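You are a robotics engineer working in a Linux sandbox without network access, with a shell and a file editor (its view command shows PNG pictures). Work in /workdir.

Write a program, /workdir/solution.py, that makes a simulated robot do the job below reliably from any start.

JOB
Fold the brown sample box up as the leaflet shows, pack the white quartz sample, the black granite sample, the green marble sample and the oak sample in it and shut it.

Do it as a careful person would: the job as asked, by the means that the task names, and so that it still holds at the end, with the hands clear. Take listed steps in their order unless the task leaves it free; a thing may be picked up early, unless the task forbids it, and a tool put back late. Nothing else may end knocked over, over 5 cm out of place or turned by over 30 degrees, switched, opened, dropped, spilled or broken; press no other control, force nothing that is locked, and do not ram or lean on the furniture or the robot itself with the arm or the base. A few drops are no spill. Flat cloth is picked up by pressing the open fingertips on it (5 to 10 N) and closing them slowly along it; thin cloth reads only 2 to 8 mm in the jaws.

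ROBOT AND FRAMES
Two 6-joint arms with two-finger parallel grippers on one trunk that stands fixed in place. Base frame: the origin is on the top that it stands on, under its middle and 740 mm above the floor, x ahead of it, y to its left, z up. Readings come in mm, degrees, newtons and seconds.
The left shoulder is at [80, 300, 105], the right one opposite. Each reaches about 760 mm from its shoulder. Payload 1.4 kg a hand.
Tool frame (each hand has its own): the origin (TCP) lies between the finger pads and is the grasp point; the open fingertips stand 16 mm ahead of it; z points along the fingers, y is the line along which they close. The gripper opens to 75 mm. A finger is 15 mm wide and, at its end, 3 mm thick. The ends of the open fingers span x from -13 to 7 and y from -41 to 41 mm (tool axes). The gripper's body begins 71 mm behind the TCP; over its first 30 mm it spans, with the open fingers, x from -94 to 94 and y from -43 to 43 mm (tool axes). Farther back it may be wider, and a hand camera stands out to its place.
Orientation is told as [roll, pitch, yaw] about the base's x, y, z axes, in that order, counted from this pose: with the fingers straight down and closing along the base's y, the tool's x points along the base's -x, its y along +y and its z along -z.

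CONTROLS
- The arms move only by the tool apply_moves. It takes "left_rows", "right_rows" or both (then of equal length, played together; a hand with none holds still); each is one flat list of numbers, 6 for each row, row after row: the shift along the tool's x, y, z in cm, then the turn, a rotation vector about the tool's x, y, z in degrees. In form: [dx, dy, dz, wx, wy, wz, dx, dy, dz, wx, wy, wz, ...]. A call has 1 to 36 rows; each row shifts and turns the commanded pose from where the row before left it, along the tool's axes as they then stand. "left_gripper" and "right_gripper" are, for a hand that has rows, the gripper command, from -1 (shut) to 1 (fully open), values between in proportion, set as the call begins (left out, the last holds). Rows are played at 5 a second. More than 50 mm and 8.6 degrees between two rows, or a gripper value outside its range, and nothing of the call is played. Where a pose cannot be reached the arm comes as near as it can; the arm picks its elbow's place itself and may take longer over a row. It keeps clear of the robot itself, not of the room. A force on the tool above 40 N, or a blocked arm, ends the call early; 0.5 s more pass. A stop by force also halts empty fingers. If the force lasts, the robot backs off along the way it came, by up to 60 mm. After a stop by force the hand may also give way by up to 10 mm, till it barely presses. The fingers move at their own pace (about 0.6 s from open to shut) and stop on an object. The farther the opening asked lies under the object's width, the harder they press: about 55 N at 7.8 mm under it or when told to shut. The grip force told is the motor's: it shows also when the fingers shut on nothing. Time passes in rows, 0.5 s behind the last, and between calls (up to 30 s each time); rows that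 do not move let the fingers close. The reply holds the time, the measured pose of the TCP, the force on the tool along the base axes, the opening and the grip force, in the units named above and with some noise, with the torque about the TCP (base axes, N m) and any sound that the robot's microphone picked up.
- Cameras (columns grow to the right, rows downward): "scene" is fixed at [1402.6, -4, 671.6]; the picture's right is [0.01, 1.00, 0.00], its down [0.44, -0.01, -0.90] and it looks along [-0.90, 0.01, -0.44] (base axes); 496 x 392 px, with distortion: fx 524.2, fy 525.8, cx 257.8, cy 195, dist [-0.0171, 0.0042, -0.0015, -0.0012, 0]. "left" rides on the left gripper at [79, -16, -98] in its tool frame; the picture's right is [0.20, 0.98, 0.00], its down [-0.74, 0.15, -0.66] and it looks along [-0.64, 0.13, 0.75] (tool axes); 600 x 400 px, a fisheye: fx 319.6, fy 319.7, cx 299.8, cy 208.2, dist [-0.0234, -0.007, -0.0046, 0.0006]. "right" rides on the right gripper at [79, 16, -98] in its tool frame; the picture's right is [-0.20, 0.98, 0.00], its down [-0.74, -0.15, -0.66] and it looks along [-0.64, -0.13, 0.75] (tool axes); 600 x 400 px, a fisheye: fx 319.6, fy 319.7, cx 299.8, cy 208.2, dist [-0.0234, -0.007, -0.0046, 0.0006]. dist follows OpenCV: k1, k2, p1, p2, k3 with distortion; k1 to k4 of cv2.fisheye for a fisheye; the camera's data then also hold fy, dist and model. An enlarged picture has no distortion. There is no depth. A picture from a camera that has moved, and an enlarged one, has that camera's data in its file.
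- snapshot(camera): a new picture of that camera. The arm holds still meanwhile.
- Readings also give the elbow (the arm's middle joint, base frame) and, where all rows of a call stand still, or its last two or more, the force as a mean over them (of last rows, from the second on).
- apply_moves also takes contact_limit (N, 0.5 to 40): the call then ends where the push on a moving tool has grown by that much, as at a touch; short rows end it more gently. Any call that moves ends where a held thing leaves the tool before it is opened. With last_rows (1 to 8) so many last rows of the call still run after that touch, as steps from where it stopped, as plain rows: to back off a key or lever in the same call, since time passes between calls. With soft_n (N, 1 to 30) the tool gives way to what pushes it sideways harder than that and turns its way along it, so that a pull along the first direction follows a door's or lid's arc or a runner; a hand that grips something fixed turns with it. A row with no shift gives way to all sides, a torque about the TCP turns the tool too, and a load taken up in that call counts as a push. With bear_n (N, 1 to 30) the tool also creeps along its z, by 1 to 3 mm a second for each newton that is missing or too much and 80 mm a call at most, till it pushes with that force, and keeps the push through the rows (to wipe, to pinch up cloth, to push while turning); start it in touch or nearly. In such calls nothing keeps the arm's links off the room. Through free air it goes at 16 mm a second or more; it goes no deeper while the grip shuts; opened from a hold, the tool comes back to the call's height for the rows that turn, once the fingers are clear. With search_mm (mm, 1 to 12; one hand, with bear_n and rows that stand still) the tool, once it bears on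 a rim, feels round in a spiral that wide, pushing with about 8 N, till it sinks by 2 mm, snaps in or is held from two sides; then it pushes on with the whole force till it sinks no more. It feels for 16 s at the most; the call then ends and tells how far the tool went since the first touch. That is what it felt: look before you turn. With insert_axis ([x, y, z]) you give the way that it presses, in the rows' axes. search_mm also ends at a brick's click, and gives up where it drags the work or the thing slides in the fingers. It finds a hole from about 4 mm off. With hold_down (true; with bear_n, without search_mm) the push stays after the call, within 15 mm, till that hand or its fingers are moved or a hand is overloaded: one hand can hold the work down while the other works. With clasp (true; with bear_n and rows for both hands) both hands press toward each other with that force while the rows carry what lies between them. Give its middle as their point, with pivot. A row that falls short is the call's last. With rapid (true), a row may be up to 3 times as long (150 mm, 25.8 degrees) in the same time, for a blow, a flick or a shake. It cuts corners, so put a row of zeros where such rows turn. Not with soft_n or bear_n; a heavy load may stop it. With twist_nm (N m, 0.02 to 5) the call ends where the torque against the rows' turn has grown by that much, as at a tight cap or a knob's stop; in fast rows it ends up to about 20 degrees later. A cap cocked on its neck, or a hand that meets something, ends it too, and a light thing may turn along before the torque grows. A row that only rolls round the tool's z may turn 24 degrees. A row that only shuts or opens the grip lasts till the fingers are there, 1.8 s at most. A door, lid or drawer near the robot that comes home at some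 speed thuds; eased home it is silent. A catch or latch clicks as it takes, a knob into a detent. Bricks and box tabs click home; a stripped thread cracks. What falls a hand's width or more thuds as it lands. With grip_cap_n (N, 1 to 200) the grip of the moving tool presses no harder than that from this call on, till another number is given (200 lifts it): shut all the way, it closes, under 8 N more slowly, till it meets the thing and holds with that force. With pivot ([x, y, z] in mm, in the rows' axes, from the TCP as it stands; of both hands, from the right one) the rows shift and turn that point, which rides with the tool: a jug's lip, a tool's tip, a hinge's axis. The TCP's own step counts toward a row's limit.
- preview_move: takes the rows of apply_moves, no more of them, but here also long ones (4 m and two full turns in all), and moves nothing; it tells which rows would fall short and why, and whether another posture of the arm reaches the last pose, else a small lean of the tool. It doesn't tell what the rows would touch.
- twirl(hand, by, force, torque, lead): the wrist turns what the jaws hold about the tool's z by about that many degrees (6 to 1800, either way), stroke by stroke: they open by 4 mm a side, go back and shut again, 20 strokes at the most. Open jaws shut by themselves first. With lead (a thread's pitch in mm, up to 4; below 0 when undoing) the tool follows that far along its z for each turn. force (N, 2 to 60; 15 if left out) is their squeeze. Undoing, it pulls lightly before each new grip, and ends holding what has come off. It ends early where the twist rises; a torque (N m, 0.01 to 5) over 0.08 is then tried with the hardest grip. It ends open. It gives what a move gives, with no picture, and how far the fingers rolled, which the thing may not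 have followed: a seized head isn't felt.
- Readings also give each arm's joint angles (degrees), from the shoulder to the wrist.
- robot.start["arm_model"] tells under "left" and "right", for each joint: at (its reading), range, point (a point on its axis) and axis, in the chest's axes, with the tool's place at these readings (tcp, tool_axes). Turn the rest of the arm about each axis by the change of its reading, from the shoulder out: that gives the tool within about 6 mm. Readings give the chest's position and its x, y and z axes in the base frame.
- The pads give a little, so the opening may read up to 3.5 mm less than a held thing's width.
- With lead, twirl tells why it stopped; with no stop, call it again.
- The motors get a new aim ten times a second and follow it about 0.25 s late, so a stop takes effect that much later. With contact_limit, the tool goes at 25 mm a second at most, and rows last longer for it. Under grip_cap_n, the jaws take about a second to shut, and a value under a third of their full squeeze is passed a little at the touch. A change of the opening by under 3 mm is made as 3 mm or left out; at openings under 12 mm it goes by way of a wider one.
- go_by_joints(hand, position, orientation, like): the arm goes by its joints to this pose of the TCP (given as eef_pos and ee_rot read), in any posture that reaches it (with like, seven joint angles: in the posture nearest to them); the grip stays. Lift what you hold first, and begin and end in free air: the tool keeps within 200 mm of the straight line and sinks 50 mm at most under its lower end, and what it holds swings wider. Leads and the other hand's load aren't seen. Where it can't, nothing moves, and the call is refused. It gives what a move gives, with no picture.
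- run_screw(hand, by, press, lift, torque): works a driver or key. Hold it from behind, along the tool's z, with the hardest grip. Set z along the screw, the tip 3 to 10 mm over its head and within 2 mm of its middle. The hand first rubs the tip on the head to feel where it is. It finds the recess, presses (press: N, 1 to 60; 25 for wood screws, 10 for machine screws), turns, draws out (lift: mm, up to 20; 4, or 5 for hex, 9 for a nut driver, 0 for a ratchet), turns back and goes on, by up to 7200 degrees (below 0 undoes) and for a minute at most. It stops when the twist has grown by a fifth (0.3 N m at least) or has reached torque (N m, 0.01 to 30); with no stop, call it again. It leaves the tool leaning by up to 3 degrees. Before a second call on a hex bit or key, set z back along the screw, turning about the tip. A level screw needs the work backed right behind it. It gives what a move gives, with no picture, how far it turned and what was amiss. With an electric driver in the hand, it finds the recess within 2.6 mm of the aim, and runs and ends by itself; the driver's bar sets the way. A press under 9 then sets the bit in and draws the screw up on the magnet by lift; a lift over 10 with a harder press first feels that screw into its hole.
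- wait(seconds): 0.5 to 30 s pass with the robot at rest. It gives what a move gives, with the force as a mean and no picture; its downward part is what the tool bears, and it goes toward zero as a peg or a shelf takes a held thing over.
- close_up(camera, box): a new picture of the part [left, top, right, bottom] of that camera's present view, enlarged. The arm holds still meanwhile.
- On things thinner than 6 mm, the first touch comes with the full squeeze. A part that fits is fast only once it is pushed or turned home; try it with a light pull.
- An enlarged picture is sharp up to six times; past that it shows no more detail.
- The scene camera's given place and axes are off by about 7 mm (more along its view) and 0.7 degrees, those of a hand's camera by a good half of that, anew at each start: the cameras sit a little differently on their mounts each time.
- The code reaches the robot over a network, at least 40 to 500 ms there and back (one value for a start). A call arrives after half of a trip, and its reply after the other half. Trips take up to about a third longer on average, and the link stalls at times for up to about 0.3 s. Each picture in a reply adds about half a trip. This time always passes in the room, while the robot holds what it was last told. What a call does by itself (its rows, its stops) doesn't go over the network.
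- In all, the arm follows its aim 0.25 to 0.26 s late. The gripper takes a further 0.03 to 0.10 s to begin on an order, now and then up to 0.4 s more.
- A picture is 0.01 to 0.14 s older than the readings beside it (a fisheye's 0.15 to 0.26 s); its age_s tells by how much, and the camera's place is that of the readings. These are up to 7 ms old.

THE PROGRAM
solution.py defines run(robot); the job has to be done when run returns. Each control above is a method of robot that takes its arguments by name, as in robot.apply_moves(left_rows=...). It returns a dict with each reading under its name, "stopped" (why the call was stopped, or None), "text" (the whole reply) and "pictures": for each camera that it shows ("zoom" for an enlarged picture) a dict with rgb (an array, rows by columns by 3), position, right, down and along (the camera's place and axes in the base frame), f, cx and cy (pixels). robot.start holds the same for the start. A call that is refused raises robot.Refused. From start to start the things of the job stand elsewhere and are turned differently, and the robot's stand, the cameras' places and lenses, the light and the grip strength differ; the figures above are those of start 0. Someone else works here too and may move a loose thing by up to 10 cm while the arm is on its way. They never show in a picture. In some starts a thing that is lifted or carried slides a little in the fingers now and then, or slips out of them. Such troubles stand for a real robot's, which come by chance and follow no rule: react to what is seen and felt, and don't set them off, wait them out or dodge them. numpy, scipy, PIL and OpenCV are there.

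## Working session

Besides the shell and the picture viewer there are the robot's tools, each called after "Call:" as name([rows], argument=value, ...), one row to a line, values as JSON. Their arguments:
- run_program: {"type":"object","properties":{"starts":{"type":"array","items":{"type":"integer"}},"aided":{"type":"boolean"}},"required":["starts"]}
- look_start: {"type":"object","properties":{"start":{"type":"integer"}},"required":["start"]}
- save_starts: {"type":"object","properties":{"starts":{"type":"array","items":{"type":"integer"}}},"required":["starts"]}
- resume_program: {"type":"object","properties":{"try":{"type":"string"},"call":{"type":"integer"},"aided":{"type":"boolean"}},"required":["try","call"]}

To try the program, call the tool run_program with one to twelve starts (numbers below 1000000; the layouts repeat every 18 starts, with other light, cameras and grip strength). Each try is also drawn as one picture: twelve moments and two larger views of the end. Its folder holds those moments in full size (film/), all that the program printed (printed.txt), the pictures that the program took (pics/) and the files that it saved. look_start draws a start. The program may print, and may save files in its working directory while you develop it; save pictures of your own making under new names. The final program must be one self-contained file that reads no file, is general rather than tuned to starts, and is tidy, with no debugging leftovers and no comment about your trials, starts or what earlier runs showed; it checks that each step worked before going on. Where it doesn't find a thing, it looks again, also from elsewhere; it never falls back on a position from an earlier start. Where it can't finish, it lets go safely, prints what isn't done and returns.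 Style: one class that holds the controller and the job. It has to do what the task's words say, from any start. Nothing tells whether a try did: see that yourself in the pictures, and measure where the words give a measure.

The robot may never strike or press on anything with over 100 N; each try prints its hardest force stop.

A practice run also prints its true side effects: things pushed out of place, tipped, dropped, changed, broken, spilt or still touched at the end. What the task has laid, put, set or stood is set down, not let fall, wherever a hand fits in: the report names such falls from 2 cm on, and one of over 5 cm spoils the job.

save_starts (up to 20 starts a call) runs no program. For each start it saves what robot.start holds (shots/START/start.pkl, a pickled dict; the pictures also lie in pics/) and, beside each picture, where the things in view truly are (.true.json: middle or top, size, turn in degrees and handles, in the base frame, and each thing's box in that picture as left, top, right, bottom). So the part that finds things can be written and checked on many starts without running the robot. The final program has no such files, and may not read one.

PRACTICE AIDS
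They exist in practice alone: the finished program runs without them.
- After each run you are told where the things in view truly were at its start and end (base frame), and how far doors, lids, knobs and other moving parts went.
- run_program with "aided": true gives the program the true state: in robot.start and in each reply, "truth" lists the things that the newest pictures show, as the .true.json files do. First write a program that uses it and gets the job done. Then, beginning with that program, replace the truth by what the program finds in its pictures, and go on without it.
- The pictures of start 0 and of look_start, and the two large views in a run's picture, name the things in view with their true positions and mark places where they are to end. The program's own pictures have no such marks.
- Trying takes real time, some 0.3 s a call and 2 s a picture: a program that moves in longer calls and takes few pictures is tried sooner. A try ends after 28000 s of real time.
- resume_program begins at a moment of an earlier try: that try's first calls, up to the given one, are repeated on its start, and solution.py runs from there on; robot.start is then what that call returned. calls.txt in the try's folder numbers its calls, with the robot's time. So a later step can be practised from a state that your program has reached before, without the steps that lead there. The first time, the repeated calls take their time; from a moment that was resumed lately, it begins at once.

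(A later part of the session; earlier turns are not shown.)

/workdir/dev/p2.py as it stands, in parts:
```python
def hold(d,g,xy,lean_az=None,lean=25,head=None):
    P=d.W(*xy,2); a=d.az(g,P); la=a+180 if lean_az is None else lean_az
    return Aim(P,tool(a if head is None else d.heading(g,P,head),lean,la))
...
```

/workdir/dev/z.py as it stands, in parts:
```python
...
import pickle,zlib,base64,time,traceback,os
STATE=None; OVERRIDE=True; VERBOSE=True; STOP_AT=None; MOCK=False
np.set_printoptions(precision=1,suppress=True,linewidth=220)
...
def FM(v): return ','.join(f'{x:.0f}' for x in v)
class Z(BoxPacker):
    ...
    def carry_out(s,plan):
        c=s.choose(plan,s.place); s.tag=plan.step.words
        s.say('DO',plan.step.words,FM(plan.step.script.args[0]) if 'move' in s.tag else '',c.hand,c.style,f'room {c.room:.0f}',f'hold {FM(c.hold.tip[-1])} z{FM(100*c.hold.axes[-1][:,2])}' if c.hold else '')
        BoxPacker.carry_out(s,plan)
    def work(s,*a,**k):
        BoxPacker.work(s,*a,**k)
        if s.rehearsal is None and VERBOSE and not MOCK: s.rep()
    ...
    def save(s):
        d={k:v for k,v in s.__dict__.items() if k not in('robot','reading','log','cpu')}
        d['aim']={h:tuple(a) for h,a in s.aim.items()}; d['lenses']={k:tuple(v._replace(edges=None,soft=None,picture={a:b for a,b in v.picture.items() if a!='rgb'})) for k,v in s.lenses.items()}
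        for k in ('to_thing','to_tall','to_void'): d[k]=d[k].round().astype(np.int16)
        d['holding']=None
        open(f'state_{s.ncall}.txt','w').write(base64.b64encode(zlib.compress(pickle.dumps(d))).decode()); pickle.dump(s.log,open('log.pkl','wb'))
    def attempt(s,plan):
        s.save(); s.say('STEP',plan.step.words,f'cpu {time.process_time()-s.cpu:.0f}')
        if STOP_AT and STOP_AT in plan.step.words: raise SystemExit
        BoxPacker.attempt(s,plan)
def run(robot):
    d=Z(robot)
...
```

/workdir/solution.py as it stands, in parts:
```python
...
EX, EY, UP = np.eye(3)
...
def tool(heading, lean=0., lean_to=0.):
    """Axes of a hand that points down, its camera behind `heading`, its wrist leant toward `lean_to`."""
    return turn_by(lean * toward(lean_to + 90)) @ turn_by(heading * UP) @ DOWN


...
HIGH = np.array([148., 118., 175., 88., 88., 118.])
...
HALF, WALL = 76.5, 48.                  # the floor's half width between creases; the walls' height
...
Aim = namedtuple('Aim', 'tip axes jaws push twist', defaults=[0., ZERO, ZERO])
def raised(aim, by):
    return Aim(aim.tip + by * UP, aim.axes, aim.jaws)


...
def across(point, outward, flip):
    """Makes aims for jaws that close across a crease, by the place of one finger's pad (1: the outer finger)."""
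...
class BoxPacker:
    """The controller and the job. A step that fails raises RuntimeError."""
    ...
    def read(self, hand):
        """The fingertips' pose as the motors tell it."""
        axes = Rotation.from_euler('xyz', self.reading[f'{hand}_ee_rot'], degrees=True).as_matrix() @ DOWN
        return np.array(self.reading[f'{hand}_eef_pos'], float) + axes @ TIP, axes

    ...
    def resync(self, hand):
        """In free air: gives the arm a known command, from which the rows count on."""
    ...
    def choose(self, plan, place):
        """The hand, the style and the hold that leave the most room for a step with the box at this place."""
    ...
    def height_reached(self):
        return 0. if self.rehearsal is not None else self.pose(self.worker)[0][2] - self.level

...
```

```bash
cd /workdir; for r in 032 033 034 035 036; do d=$(ls -d runs/$r*|tail -1); echo "== $d"; grep -v "^STATE" $d/solution.py | awk '/^def run/{p=1} p' | cut -c1-200 | tail -8; grep -v "^STOPPED" $d/printed.txt | sed 's/ LBE=[0-9]* RBE=[0-9]*//; s/| [0-9 -]* in/in/' | cut -c1-120 | tail -24; done
```

```text
== runs/032_start6
def run(robot):
    d=X(robot)
    front(d,'right','left')
    roll(d,'right'); d.mark('rolled')
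th45   198s LFE=71 IW=26 WT=16 LS=76 RFE=82 RS=76 | 281 -46 2 73 0 pad 85.8 27.0 op 41.2 F [-0.6 13.5 -4.9]
let    200s LFE=71 IW=9 WT=3 LS=76 RFE=82 RS=76 | 281 -46 2 73 0 pad 105.5 10.8 op 40.0 F [-0.1  0.3 -0.1]
load   202s LFE=71 IW=10 WT=3 LS=76 RFE=82 RS=76 | 281 -46 2 73 0 pad 97.3 -4.4 op 40.6 F [-0.6  5.1 -1.9]
up15   204s LFE=71 IW=19 WT=12 FW=7 LS=76 RFE=82 RS=76 | 281 -46 2 73 0 pad 89.3 21.4 op 40.3 F [-0.8  5.2  0.4]
up30   205s LFE=71 IW=24 WT=16 FW=16 LS=76 RFE=82 RS=76 | 281 -46 2 73 0 pad 77.7 40.6 op 40.3 F [-0.8  4.   0.7]
up50   207s LFE=71 IW=23 WT=16 FW=35 LS=76 RFE=82 RS=76 | 281 -46 2 73 0 pad 58.5 63.0 op 40.3 F [-0.7  2.3  0.7]
up70   208s LFE=75 IW=21 WT=15 FW=53 LS=73 RFE=82 RS=76 | 281 -46 2 73 0 pad 34.6 74.2 op 40.3 F [-0.4  2.3 -0.2]
up100  210s LFE=95 IW=17 WT=11 FW=92 LS=73 RFE=95 RS=75 | 281 -46 2 73 0 pad -13.2 76.0 op 40.3 F [-0.4  1.8 -0.3]
free   212s LFE=74 IW=10 WT=5 FW=44 LS=73 RFE=82 RS=75 | 281 -46 2 73 0 pad 70.6 81.7 op 40.0 F [ 0.1  0.1 -0.3]
MARK frontup 112
LIMIT right [ 30.7  52.7  28.3  96.8  -0.3 -41.3]
roll   217s LFE=78 IW=12 WT=7 FW=60 LS=72 RFE=82 RS=75 in 45.0 68.4 op 49.9 F [-0.3  1.  -0.8]
roll   220s LFE=88 IW=13 WT=7 FW=86 LS=72 RFE=88 RS=75 in 1.0 77.1 op 49.9 F [-0.2  1.2  1.4]
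roll   221s LFE=106 IW=17 WT=12 FW=95 LS=72 RFE=110 RS=74 in -17.4 74.4 op 49.6 F [-0.4  2.3 -0.2]
roll   222s LFE=115 IW=24 WT=30 FW=97 LS=72 RFE=121 RS=74 in -29.4 64.9 op 49.9 F [-0.3  2.1 -3.3]
roll   224s LFE=121 IW=25 WT=39 FW=98 LS=73 RFE=124 RS=73 in -31.6 58.8 op 49.9 F [-0.1  0.1 -8. ]
roll   225s LFE=122 IW=26 WT=41 FW=98 LS=74 RFE=124 RS=73 in -31.1 56.9 op 49.9 F [  0.2  -1.3 -11.8]
back   226s LFE=123 IW=27 WT=46 FW=96 LS=77 RFE=124 RS=76 in -30.0 54.5 op 33.8 F [  0.2  -1.6 -11.8]
down   227s LFE=123 IW=27 WT=47 FW=96 LS=77 RFE=125 RS=76 in -30.1 53.7 op 33.8 F [  0.6  -2.3 -17.6]
down   228s LFE=123 IW=29 WT=50 FW=95 LS=79 RFE=125 RS=78 in -29.1 52.3 op 24.2 F [  0.6  -3.2 -18.6]
pinch  230s LFE=124 IW=30 WT=53 FW=94 LS=81 RFE=126 RS=80 in -27.4 50.8 op 8.7 F [  0.2  -4.6 -17. ]
pinch  232s LFE=121 IW=27 WT=59 FW=93 LS=83 RFE=124 RS=82 in -23.5 49.7 op 3.4 F [  0.2  -4.4 -16.5]
off    235s LFE=80 IW=14 WT=43 FW=54 LS=80 RFE=82 RS=78 in -18.8 90.4 op 29.4 F [-0.1 -0.2 -0.2]
MARK rolled 128
== runs/033_start6
def run(robot):
    d=X(robot)
    again(d,'left','right',1,[([(-10,36),(-25,32,-4,-2),(-31,25,-4,-6),(-34,20,-5,-9),(-35,18,-6,-13)],8)])
    again(d,'right','left',-1,[([(-10,36),(-28,30,-4,-2),(-35,22,-4,-7),(-37,18,-5,-10)],8)]); d.mark('sides'); d.zoom(d.b,150)
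push   77s l 75.1,0.6,39.4 e8.6,0.6,3.4 F-1.9,0.2,-2.1 op0 | LS=60 RS=95 | 283 -49 2 75 0
push   78s l 51.8,1.0,30.8 e0.3,1.0,-1.2 F-4.0,-0.2,-1.5 op0 | LS=60 RS=131 | 283 -49 2 75 0
push   79s l 48.7,1.4,27.1 e3.2,1.4,2.1 F-5.0,-0.1,-7.2 op0 | LS=60 RFE=-4 RS=137 RBE=-4 | 283 -49 2 75 0
push   80s l 46.2,1.5,24.9 e3.7,1.5,4.9 F-6.5,-0.1,-11.4 op0 | LS=60 RFE=-11 RS=140 RBE=-11 | 283 -49 2 75 0
push   81s l 44.1,1.6,21.8 e2.6,1.6,3.8 F-7.3,-0.1,-14.9 op0 | LS=60 RFE=-23 RS=145 RBE=-23 | 283 -49 1 75 0
held   89s l 40.0,1.6,15.2 e-1.5,1.6,-2.8 F-6.0,-0.2,-11.7 op0 | LS=60 RFE=-69 RS=158 RBE=-69 | 283 -50 2 75 0
off    92s l 120.2,-0.8,68.8 e-1.3,-0.8,-1.2 F0.1,0.0,0.7 op0 | LS=60 RFE=-34 RS=92 RBE=-35 | 283 -50 2 75 0
push   102s r -76.5,1.5,35.4 e-10.0,1.5,-0.6 F1.9,0.5,-1.1 op0 | LS=94 RFE=-34 RS=85 RBE=-35 | 283 -49 2 75 0
push   103s r -53.1,1.2,26.7 e-4.6,1.2,-3.3 F4.2,0.0,-0.4 op0 | LS=134 RFE=-34 RS=85 RBE=-35 | 283 -49 2 75 0
push   104s r -51.0,1.3,24.0 e-9.5,1.3,2.0 F6.2,0.4,-9.9 op0 | LFE=-8 LS=139 RFE=-34 RS=85 LBE=-8 RBE=-35 | 283 -49 2 75
push   105s r -49.1,1.5,21.0 e-9.6,1.5,3.0 F7.5,0.3,-13.6 op0 | LFE=-19 LS=144 RFE=-34 RS=85 LBE=-19 RBE=-35 | 283 -49 1
held   113s r -47.4,1.6,19.8 e-7.9,1.6,1.8 F7.0,0.2,-12.6 op0 | LFE=-28 LS=147 RFE=-34 RS=85 LBE=-28 RBE=-34 | 283 -49 2
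off    115s r -122.9,-1.0,69.1 e-1.4,-1.0,-0.9 F0.0,0.2,0.4 op0 | LFE=-13 LS=87 RFE=-34 RS=85 LBE=-13 RBE=-34 | 283 -49 
MARK sides 67
== runs/034_start6
    d=X(robot)
    for h,g,sx,th0 in (('right','left',-1,-45),('left','right',1,-60)):
        d.park(g); d.boxframe(); press(d,g,hold(d,g,(-sx*35,0),d.yaw+90+90*sx,30,d.yaw+90))
        for sy in (-1,1): ear(d,h,sx,sy,th0=th0)
        d.park(h); release(d,g)
    d.park(g); d.mark('ears'); d.zoom(d.b,150)
    front(d,'right','left')
    roll(d,'right'); d.mark('rolled')
pinch  169s LS=78 RFE=142 RS=87-27 | 290 -45 2 82 0 finger -21 -28 op 24 [-0.2  1.  -0.1]
off    171s LS=78 RFE=77 RS=79-27 | 290 -45 2 82 0 finger -25 -24 op 45 [-0.4  0.1 -0.9]
sweep  180s LS=77 RFE=77 RS=81-26 | 290 -45 2 82 0 finger -14 -29 op 55 [ 0.3  0.  -0.3]
pinch  181s LS=77 RFE=77 RS=86-26 | 290 -45 2 82 0 finger -21 -37 op 24 [-0.3  0.1 -0.6]
off    183s LS=77 RFE=77 RS=86-26 | 290 -45 2 82 0 finger -25 -26 op 45 [0.  0.1 1. ]
MARK ears 98
Traceback (most recent call last):
  File "solution.py", line 316, in run
    front(d,'right','left')
    ~~~~~^^^^^^^^^^^^^^^^^^
  File "solution.py", line 275, in front
    d.swing(**{h:A(r0+L+7,70,ln),g:up(G,80)},grip={h:w,g:0})
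    ~~~~~~~^^^^^^^^^^^^^^^^^^^^^^^^^^^^^^^^^^^^^^^^^^^^^^^^^
  File "solution.py", line 145, in swing
    n = 1 + int(max(max(abs(b - a).max() / 6, np.linalg.norm(ends[h].tip - s.aim[h].tip) / 40) for h, (a, b) in q.items(
                ~~~^^^^^^^^^^^^^^^^^^^^^^^^^^^^^^^^^^^^^^^^^^^^^^^^^^^^^^^^^^^^^^^^^^^^^^^^^^^^^^^^^^^^^^^^^^^^^^^^^^^^^
  File "solution.py", line 145, in <genexpr>
    n = 1 + int(max(max(abs(b - a).max() / 6, np.linalg.norm(ends[h].tip - s.aim[h].tip) / 40) for h, (a, b) in q.items(
                            ~~^~~
TypeError: unsupported operand type(s) for -: 'NoneType' and 'float'
== runs/035_start6
def run(robot):
    d=X(robot)
    roll(d,'right'); d.mark('rolled')
roll   238s LFE=82 IW=14 WT=44 FW=61 LS=78 RFE=82 RS=78 in 11.8 74.6 op 50.5 F [-0.1  0.5  0.7]
roll   240s LFE=85 IW=14 WT=50 FW=73 LS=77 RFE=85 RS=77 in -7.9 71.6 op 50.5 F [-0.   0.5  0.2]
roll   242s LFE=94 IW=18 WT=55 FW=82 LS=78 RFE=95 RS=78 in -22.5 64.3 op 50.5 F [-0.2  0.3 -2. ]
roll   243s LFE=109 IW=23 WT=59 FW=92 LS=83 RFE=110 RS=83 in -34.5 53.0 op 50.5 F [-0.1 -0.3 -4.3]
roll   244s LFE=107 IW=26 WT=66 FW=91 LS=86 RFE=109 RS=86 in -33.0 48.3 op 50.5 F [ 0.1 -1.2 -6.8]
back   245s LFE=99 IW=27 WT=74 FW=87 LS=88 RFE=104 RS=88 in -30.1 45.6 op 33.8 F [ 0.1 -1.  -7.5]
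down   246s LFE=89 IW=27 WT=82 FW=82 LS=88 RFE=95 RS=89 in -25.8 43.3 op 33.5 F [  0.6  -1.  -12.6]
down   248s LFE=89 IW=26 WT=82 FW=85 LS=88 RFE=93 RS=89 in -19.0 43.4 op 24.2 F [  0.7  -1.1 -13.9]
pinch  249s LFE=90 IW=21 WT=92 FW=88 LS=89 RFE=90 RS=89 in -7.7 44.1 op 10.8 F [  0.6  -1.3 -13.1]
pinch  251s LFE=89 IW=15 WT=90 FW=87 LS=89 RFE=89 RS=89 in -2.0 46.3 op 3.7 F [  0.7  -1.2 -13.9]
off    255s LFE=80 IW=14 WT=49 FW=54 LS=80 RFE=82 RS=78 in -16.3 90.0 op 30.4 F [0.2 0.4 0.1]
MARK rolled 143
== runs/036_start6
def run(robot):
    d=X(robot)
    roll2(d,'right'); d.mark('rolled')
roll   238s LFE=82 IW=14 WT=45 FW=61 LS=78 RFE=82 RS=78 in 9.9 76.8 op 45.6 F [-0.   0.6  0.6]
roll   240s LFE=85 IW=14 WT=51 FW=73 LS=78 RFE=85 RS=77 in -9.7 73.5 op 45.3 F [-0.   0.6  0.3]
roll   241s LFE=96 IW=18 WT=55 FW=84 LS=78 RFE=96 RS=78 in -26.3 65.2 op 45.6 F [-0.1  0.3 -1.5]
roll   242s LFE=106 IW=23 WT=59 FW=90 LS=82 RFE=107 RS=82 in -34.8 54.7 op 45.6 F [ 0.1 -0.8 -4.1]
roll   244s LFE=107 IW=27 WT=66 FW=91 LS=86 RFE=109 RS=86 in -35.7 47.4 op 45.6 F [ 0.4 -1.7 -7.4]
roll   245s LFE=106 IW=35 WT=62 FW=91 LS=87 RFE=108 RS=87 in -35.7 44.6 op 45.6 F [  0.5  -2.2 -11.9]
roll   246s LFE=106 IW=42 WT=60 FW=91 LS=87 RFE=108 RS=88 in -35.1 42.3 op 45.6 F [  0.7  -2.5 -13.7]
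down   247s LFE=90 IW=39 WT=97 FW=90 LS=90 RFE=91 RS=90 in -27.3 25.1 op 29.8 F [ 0.2 -0.7 -5.4]
down   248s LFE=90 IW=60 WT=96 FW=90 LS=90 RFE=90 RS=90 in -15.4 24.6 op 18.0 F [ 0.1 -0.4 -4. ]
pinch  250s LFE=90 IW=74 WT=87 FW=90 LS=89 RFE=90 RS=89 in -14.5 25.3 op 16.1 F [-0.1 -0.9 -4.3]
pinch  251s LFE=90 IW=76 WT=86 FW=90 LS=89 RFE=90 RS=89 in -14.3 25.3 op 15.8 F [-0.1 -1.  -4.4]
off    254s LFE=80 IW=40 WT=51 FW=54 LS=80 RFE=82 RS=78 in -19.9 87.2 op 29.4 F [-0.1 -0.1  1.4]
MARK rolled 144
```

```bash
cd /workdir
cat > dev/res.sh <<'EOF'
#!/bin/bash
# res.sh RUNGLOB CALL files...
cd /workdir/dev; run=$(ls -d ../runs/$1* | tail -1); n=$2; shift; shift
cat ../src/[a-x]_*.py z.py "$@" > ../solution.py; echo "STATE='$(cat $run/state_$n.txt)'" >> ../solution.py; python3 -m py_compile ../solution.py; basename $run
EOF
python3 - <<'EOF'
def sub(f,a,b,n=1):
    s=open(f).read(); assert s.count(a)>=1,(f,a); open(f,'w').write(s.replace(a,b) if n==0 else s.replace(a,b,n))
sub('/workdir/dev/z.py',"STOP_AT=None;","STOP_AT=None; TRIES=2; MOVES=6;")
sub('/workdir/dev/z.py',"        BoxPacker.attempt(s,plan)\n","""        s.tries=getattr(s,'tries',[])+[plan.step.words]; s.moves=0
        if s.tries.count(plan.step.words)>TRIES: raise SystemExit
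        BoxPacker.attempt(s,plan)
""")
sub('/workdir/dev/z.py',"        c=s.choose(plan,s.place); s.tag=plan.step.words\n","""        c=s.choose(plan,s.place); s.tag=plan.step.words; s.moves=getattr(s,'moves',0)+1
        if s.moves>MOVES: raise SystemExit
""")
sub('/workdir/dev/z.py',"'log','cpu')","'log','cpu','tries')")
sub('/workdir/dev/z.py',"z{FM(100*c.hold.axes[-1][:,2])}'","z{FM(100*c.hold.axes[-1][:,2])} up{FM(100*c.hold.axes[-1][2,:2])}'")
EOF
cat > dev/e31.py <<'EOF'
TRIES=1; STOP_AT='back wall'
def lock_front(self, flip):
    at = across(-HALF * EY + 12 * tool(90 * flip - 90)[:, 0], -EY, flip)
    def inner(far, high, jaws=46, push=(0, 0)): return at(far, high, jaws, 0, push, -1)
    self.work(inner(80, 100))
    self.work(inner(78, 58), inner(45, 70, push=(-1, .5)), inner(10, 86, push=(-1.5, 0)),mm=15)
    for far,high,push in ((-7.5,88,(-2.2,-1)),(-21,83.5,(-2.5,-2.5)),(-33,75,(-1.5,-3.3)),(-41,63,(-.3,-4)),(-42,52,(1,-5)),(-40,44,(2,-6))):
        self.work(inner(far,high,push=push),mm=6)
    for far,high,push in ((-30,44,(3,-6)),(-38,40,(0,-5)),(-28,38,(3,-6)),(-36,34,(0,-5)),(-28,30,(3,-6)),(-33,26,(1,-5))):
        self.work(inner(far,high,push=push),mm=6)
    if self.height_reached() > 39:
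        self.work(inner(-25, 60), inner(0, 100), inner(80,105), mm=15); return
    self.work(inner(-35, 24, push=(1, -5)), mm=5)
    self.work(inner(-29, 16, 32, (0, -3)), inner(-29, 4, 32, (0, -3)), inner(-29, 8, 32), mm=5)
    for jaws in (26, 22, 19, 16, 12):
        self.work(at(2, 8, jaws), still=2)
    self.work(at(10, 8, 30), still=2)
    self.work(at(10, 80, 30), mm=15)
    top = Aim(np.array([0, -72., WALL]), tool(90 * flip - 90))
    self.work(raised(top, 32), still=2)
    self.work(raised(top, 8), top, mm=8)
    for force in (6, 12, 19):
        self.work(top._replace(push=-force * UP))
    self.work(raised(top, 5), raised(top, 45))
Z.lock_front=lock_front
EOF
ls runs/061_start0/ | grep state | tr '\n' ' '; dev/res.sh 061_start0 243 e31.py
```

```text
state_105.txt state_120.txt state_135.txt state_151.txt state_166.txt state_182.txt state_198.txt state_23.txt state_243.txt state_284.txt state_300.txt state_415.txt state_454.txt state_490.txt state_506.txt state_518.txt state_540.txt state_552.txt state_569.txt state_79.txt 061_start0
```

Call:
resume_program(try="061_start0", call=243, aided=true)

```text
start 0: the program ran to its end; ended at 704 s after 46 calls; force stops 0; side effects: none; picture: runs/062_start0/film.png
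truly, at the start (base frame, mm): brown sample box middle [181.0, -24.0, 2.0], turned 44.0 degrees; white quartz sample middle [527.0, 187.0, 14.0], turned -154.0 degrees; brown sample box inside top [179.0, -23.0, 3.0], turned 44.0 degrees; black granite sample middle [410.0, 230.0, 14.0], turned -154.0 degrees; green marble sample middle [458.0, 147.0, 14.0], turned -146.0 degrees; oak sample middle [479.0, 270.0, 14.0], turned -153.0 degrees; blue sample tray middle [469.0, 209.0, 6.0], turned -150.0 degrees; brown sample box inner wall middle [288.0, -136.0, 2.0], turned to 0.0 degrees (shut 90.0, open 0.0); brown sample box wall top middle [269.0, -116.0, 2.0], turned to -0.0 degrees (shut 90.0, open 0.0); brown sample box front wall middle [250.0, -97.0, 2.0], turned to -0.0 degrees (shut 90.0, open 0.0); brown sample box left front ear middle [179.0, -167.0, 2.0], turned to -0.0 degrees (shut 90.0, open 0.0); brown sample box right back ear middle [183.0, 118.0, 2.0], turned to 0.0 degrees (shut 90.0, open 0.0); brown sample box right front ear middle [324.0, -28.0, 2.0], turned to -0.0 degrees (shut 90.0, open 0.0); brown sample box right side middle [253.0, 46.0, 2.0], turned to -0.0 degrees (shut 90.0, open 0.0); brown sample box right lid wing middle [107.0, 182.0, 2.0], turned to 0.0 degrees (shut 90.0, open 0.0); brown sample box left side middle [108.0, -94.0, 2.0], turned to -0.0 degrees (shut 90.0, open 0.0)
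truly, at the end (base frame, mm): brown sample box middle [265.0, 95.0, 2.0], turned 40.0 degrees; white quartz sample middle [527.0, 187.0, 14.0], turned -154.0 degrees; brown sample box inside top [264.0, 96.0, 3.0], turned 40.0 degrees; black granite sample middle [410.0, 230.0, 14.0], turned -154.0 degrees; green marble sample middle [458.0, 147.0, 14.0], turned -146.0 degrees; oak sample middle [479.0, 270.0, 14.0], turned -153.0 degrees; brown sample box inner wall middle [335.0, 10.0, 72.0], turned to 1.4 degrees (shut 90.0, open 0.0); brown sample box wall top middle [329.0, 17.0, 47.0], turned to 6.3 degrees (shut 90.0, open 0.0); brown sample box left front ear middle [267.0, -2.0, 35.0], turned to 83.2 degrees (shut 90.0, open 0.0); brown sample box front wall middle [321.0, 27.0, 23.0], turned to 61.6 degrees (shut 90.0, open 0.0); brown sample box right front ear middle [360.0, 74.0, 35.0], turned to 83.1 degrees (shut 90.0, open 0.0); brown sample box left side middle [198.0, 40.0, 24.0], turned to 66.0 degrees (shut 90.0, open 0.0); brown sample box right side middle [331.0, 150.0, 24.0], turned to 66.0 degrees (shut 90.0, open 0.0); brown sample box left back ear middle [171.0, 112.0, 34.0], turned to 90.5 degrees (shut 90.0, open 0.0); brown sample box right back ear middle [266.0, 190.0, 34.0], turned to 92.1 degrees (shut 90.0, open 0.0); brown sample box back wall middle [200.0, 173.0, 2.0], turned to -0.0 degrees (shut 90.0, open 0.0)
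truly, parts that move: brown sample box inner wall turns from 90 (shut) to 0 (open) degrees: 0 at the start, 0 to 13.4 on the way, 1.4 at the end; brown sample box wall top turns from 90 (shut) to 0 (open) degrees: -0 at the start, -0 to 18 on the way, 6.3 at the end; brown sample box front wall turns from 90 (shut) to 0 (open) degrees: -0 at the start, -3.1 to 108.2 on the way, 61.6 at the end; brown sample box left front ear turns from 90 (shut) to 0 (open) degrees: -0 at the start, -2.5 to 152.4 on the way, 83.2 at the end; brown sample box right back ear turns from 90 (shut) to 0 (open) degrees: 0 at the start, -2.4 to 172 on the way, 92.1 at the end; brown sample box right front ear turns from 90 (shut) to 0 (open) degrees: -0 at the start, -2.4 to 145.4 on the way, 83.1 at the end; brown sample box right side turns from 90 (shut) to 0 (open) degrees: -0 at the start, -0 to 135.6 on the way, 66 at the end; brown sample box right lid wing turns from 90 (shut) to 0 (open) degrees: 0 at the start, 0 to 0.2 on the way, 0.2 at the end
=141 RS=62 RFE=139 | box 5,-4,1
[262 648s]    -13,-92,34 e-1,-28,0 F-0,4,-5 op45 H-0,1,-14 | FW=105 LFE=137 RFE=136 | box 5,-4,1
[263 649s]    -13,-100,23 e-1,-28,-7 F-0,1,-3 op46 H-0,2,-15 | FW=103 WT=11 IW=4 LFE=127 RFE=126 | box 5,-4,1
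[264 650s]    -13,-96,22 e-1,-29,-4 F-0,3,-3 op46 H-1,1,-14 | FW=106 IW=2 LFE=139 RFE=137 | box 5,-4,1
[265 652s]    -13,-95,22 e-1,-31,-2 F-0,4,-4 op45 H-1,1,-14 | | box 5,-4,1
[266 654s]    -13,-90,14 e-1,-27,6 F-0,5,-2 op32 H-0,1,-14 | WT=8 LFE=144 RFE=142 | box 5,-4,1
[267 655s]    -13,-88,13 e-1,-22,5 F-0,4,-2 op26 H-0,1,-14 | LFE=141 RFE=139 | box 5,-4,1
[268 657s]    -13,-86,13 e-1,-19,5 F-0,3,-2 op21 H-0,1,-14 | LFE=136 RFE=134 | box 5,-4,1
[269 658s]    -13,-85,12 e-1,-16,4 F-0,3,-2 op18 H-0,1,-14 | LFE=138 RFE=136 | box 5,-4,1
[270 660s]    -13,-84,12 e-1,-14,4 F-0,2,-1 op15 H-0,1,-14 | LFE=133 RFE=130 | box 5,-4,1
[271 661s]    -13,-84,12 e-1,-11,4 F-0,2,-1 op12 H-0,1,-14 | LFE=127 RFE=126 | box 5,-4,1
[272 663s]    -13,-90,13 e-1,-19,5 F-0,3,-2 op29 H-0,1,-14 | LS=60 LFE=138 RS=59 RFE=136 | box 5,-4,1
[273 665s]    -13,-83,73 e-1,-12,-7 F-0,2,3 op29 H-0,0,-14 | FW=96 LS=64 LFE=103 RS=63 RFE=103 | box 5,-4,1
[274 666s]    -4,-78,76 e-4,-6,-4 F0,1,1 op0 H-0,0,-14 | FW=88 LFE=89 RFE=89 | box 5,-4,1
[275 668s]    -0,-76,49 e-0,-4,1 F-0,1,-0 op0 H-0,0,-14 | FW=93 IW=4 LFE=97 RFE=97 | box 5,-4,1
[276 669s]    -1,-77,37 e-1,-5,-11 F-0,1,-2 op0 H-0,0,-14 | FW=95 WT=10 LFE=102 RFE=102 | box 5,-4,1
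[277 671s]    0,-79,21 e0,-7,-27 F-0,1,-2 op0 H-0,0,-14 | LFE=107 RS=66 RFE=107 | box 5,-4,1
[278 672s]    1,-78,20 e1,-6,-28 F-0,1,-8 op0 H-0,0,-14 | FW=98 | box 5,-4,1
[279 674s]    0,-77,91 e0,-5,-2 F-0,1,1 op0 H-0,0,-14 | FW=87 WT=8 IW=2 LFE=88 RFE=88 | box 5,-4,1
[284 682s] track at 265,95,40 err -3,-3,-1 s0.20/305 r0.19/171 s0.29/160 FW 95/62 WT 86/6 IW 94/1 LS 90/66 RS 90/66
[284 682s] measure True 2 s0.38/342 r0.24/246 FW 96 IW 105
[284 682s] inspect at 265,95,40 err -3,-3,-1 s0.38/342 r0.24/246 FW 96/62 WT 86/6 IW 105/1 LS 90/66 RS 90/66
[284 682s] OVERRIDE angles
[287 694s] track at 265,95,40 err -3,-3,-1 s0.59/336 r0.50/281 RFE 65/83
[287 694s] measure False 2 s0.59/336 r0.50/281 FW 63 WT 3 IW 3 LS 66 LFE 84 RS 66 RFE 78
[289 703s] measure True 3 s0.60/330 r0.52/280 r0.49/208 FW 63 WT 0 IW 6 LS 66 LFE 84 RS 66 RFE 84
[289 703s] inspect at 265,95,40 err -3,-3,-1 s0.60/330 r0.52/280 r0.49/208 FW 63/62 WT 0/6 IW 6/1 LS 66/66 LFE 84/83 RS 66/66 RFE 84/83
[289 703s] STEP lock the front wall cpu 18
[289 703s] END cpu 18
```

```bash
cd /workdir && wc -l src/*.py dev/*.py && cat dev/mk.sh dev/res.sh
```

```text
   208 src/a_geometry.py
   257 src/b_box.py
   173 src/c_pictures.py
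   112 src/d_motion.py
   319 src/e_see.py
   216 src/f_plan.py
   250 src/g_fold.py
   198 src/h_job.py
   147 dev/arm.py
     9 dev/blank.py
    77 dev/cal.py
    15 dev/dims.py
    30 dev/e1.py
    35 dev/e10.py
    27 dev/e11.py
    18 dev/e12.py
     6 dev/e13.py
     4 dev/e14.py
     4 dev/e15.py
     4 dev/e16.py
     9 dev/e17.py
     3 dev/e18.py
     4 dev/e19.py
    22 dev/e2.py
    10 dev/e20.py
    27 dev/e21.py
    25 dev/e22.py
    32 dev/e23.py
    13 dev/e24.py
     3 dev/e25.py
     9 dev/e26.py
    60 dev/e27.py
    52 dev/e28.py
    56 dev/e29.py
    24 dev/e3.py
    54 dev/e30.py
    25 dev/e31.py
    18 dev/e4.py
    22 dev/e5.py
    24 dev/e6.py
    21 dev/e7.py
    13 dev/e8.py
    27 dev/e9.py
     6 dev/fake.py
    19 dev/fing.py
    15 dev/kin.py
    97 dev/lib.py
    13 dev/logs.py
    37 dev/mock.py
    50 dev/mosaic.py
    57 dev/off.py
    37 dev/p1.py
    60 dev/p2.py
    75 dev/p3.py
    42 dev/p4.py
    30 dev/p5.py
    41 dev/s1.py
    14 dev/sheet.py
    14 dev/t_arm.py
    25 dev/t_arm2.py
    19 dev/t_chain.py
    58 dev/t_col.py
    47 dev/t_col0.py
    14 dev/t_col1.py
     8 dev/t_col2.py
     5 dev/t_feas.py
     9 dev/t_feas2.py
    18 dev/t_fit.py
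    23 dev/t_g.py
    14 dev/t_k.py
    12 dev/t_map.py
    16 dev/t_tip.py
     8 dev/t_tip2.py
    24 dev/t_v.py
    26 dev/t_w.py
    16 dev/t_w2.py
    15 dev/t_why.py
    18 dev/top.py
    28 dev/util.py
   106 dev/vis.py
    59 dev/xp.py
   164 dev/y.py
    88 dev/z.py
    10 dev/zm.py
  4099 total
#!/bin/bash
cd /workdir/dev; cat ../src/[a-x]_*.py "$@" > ../solution.py; python3 -m py_compile ../solution.py
#!/bin/bash
# res.sh RUNGLOB CALL files...
cd /workdir/dev; run=$(ls -d ../runs/$1* | tail -1); n=$2; shift; shift
cat ../src/[a-x]_*.py z.py "$@" > ../solution.py; echo "STATE='$(cat $run/state_$n.txt)'" >> ../solution.py; python3 -m py_compile ../solution.py; basename $run
```

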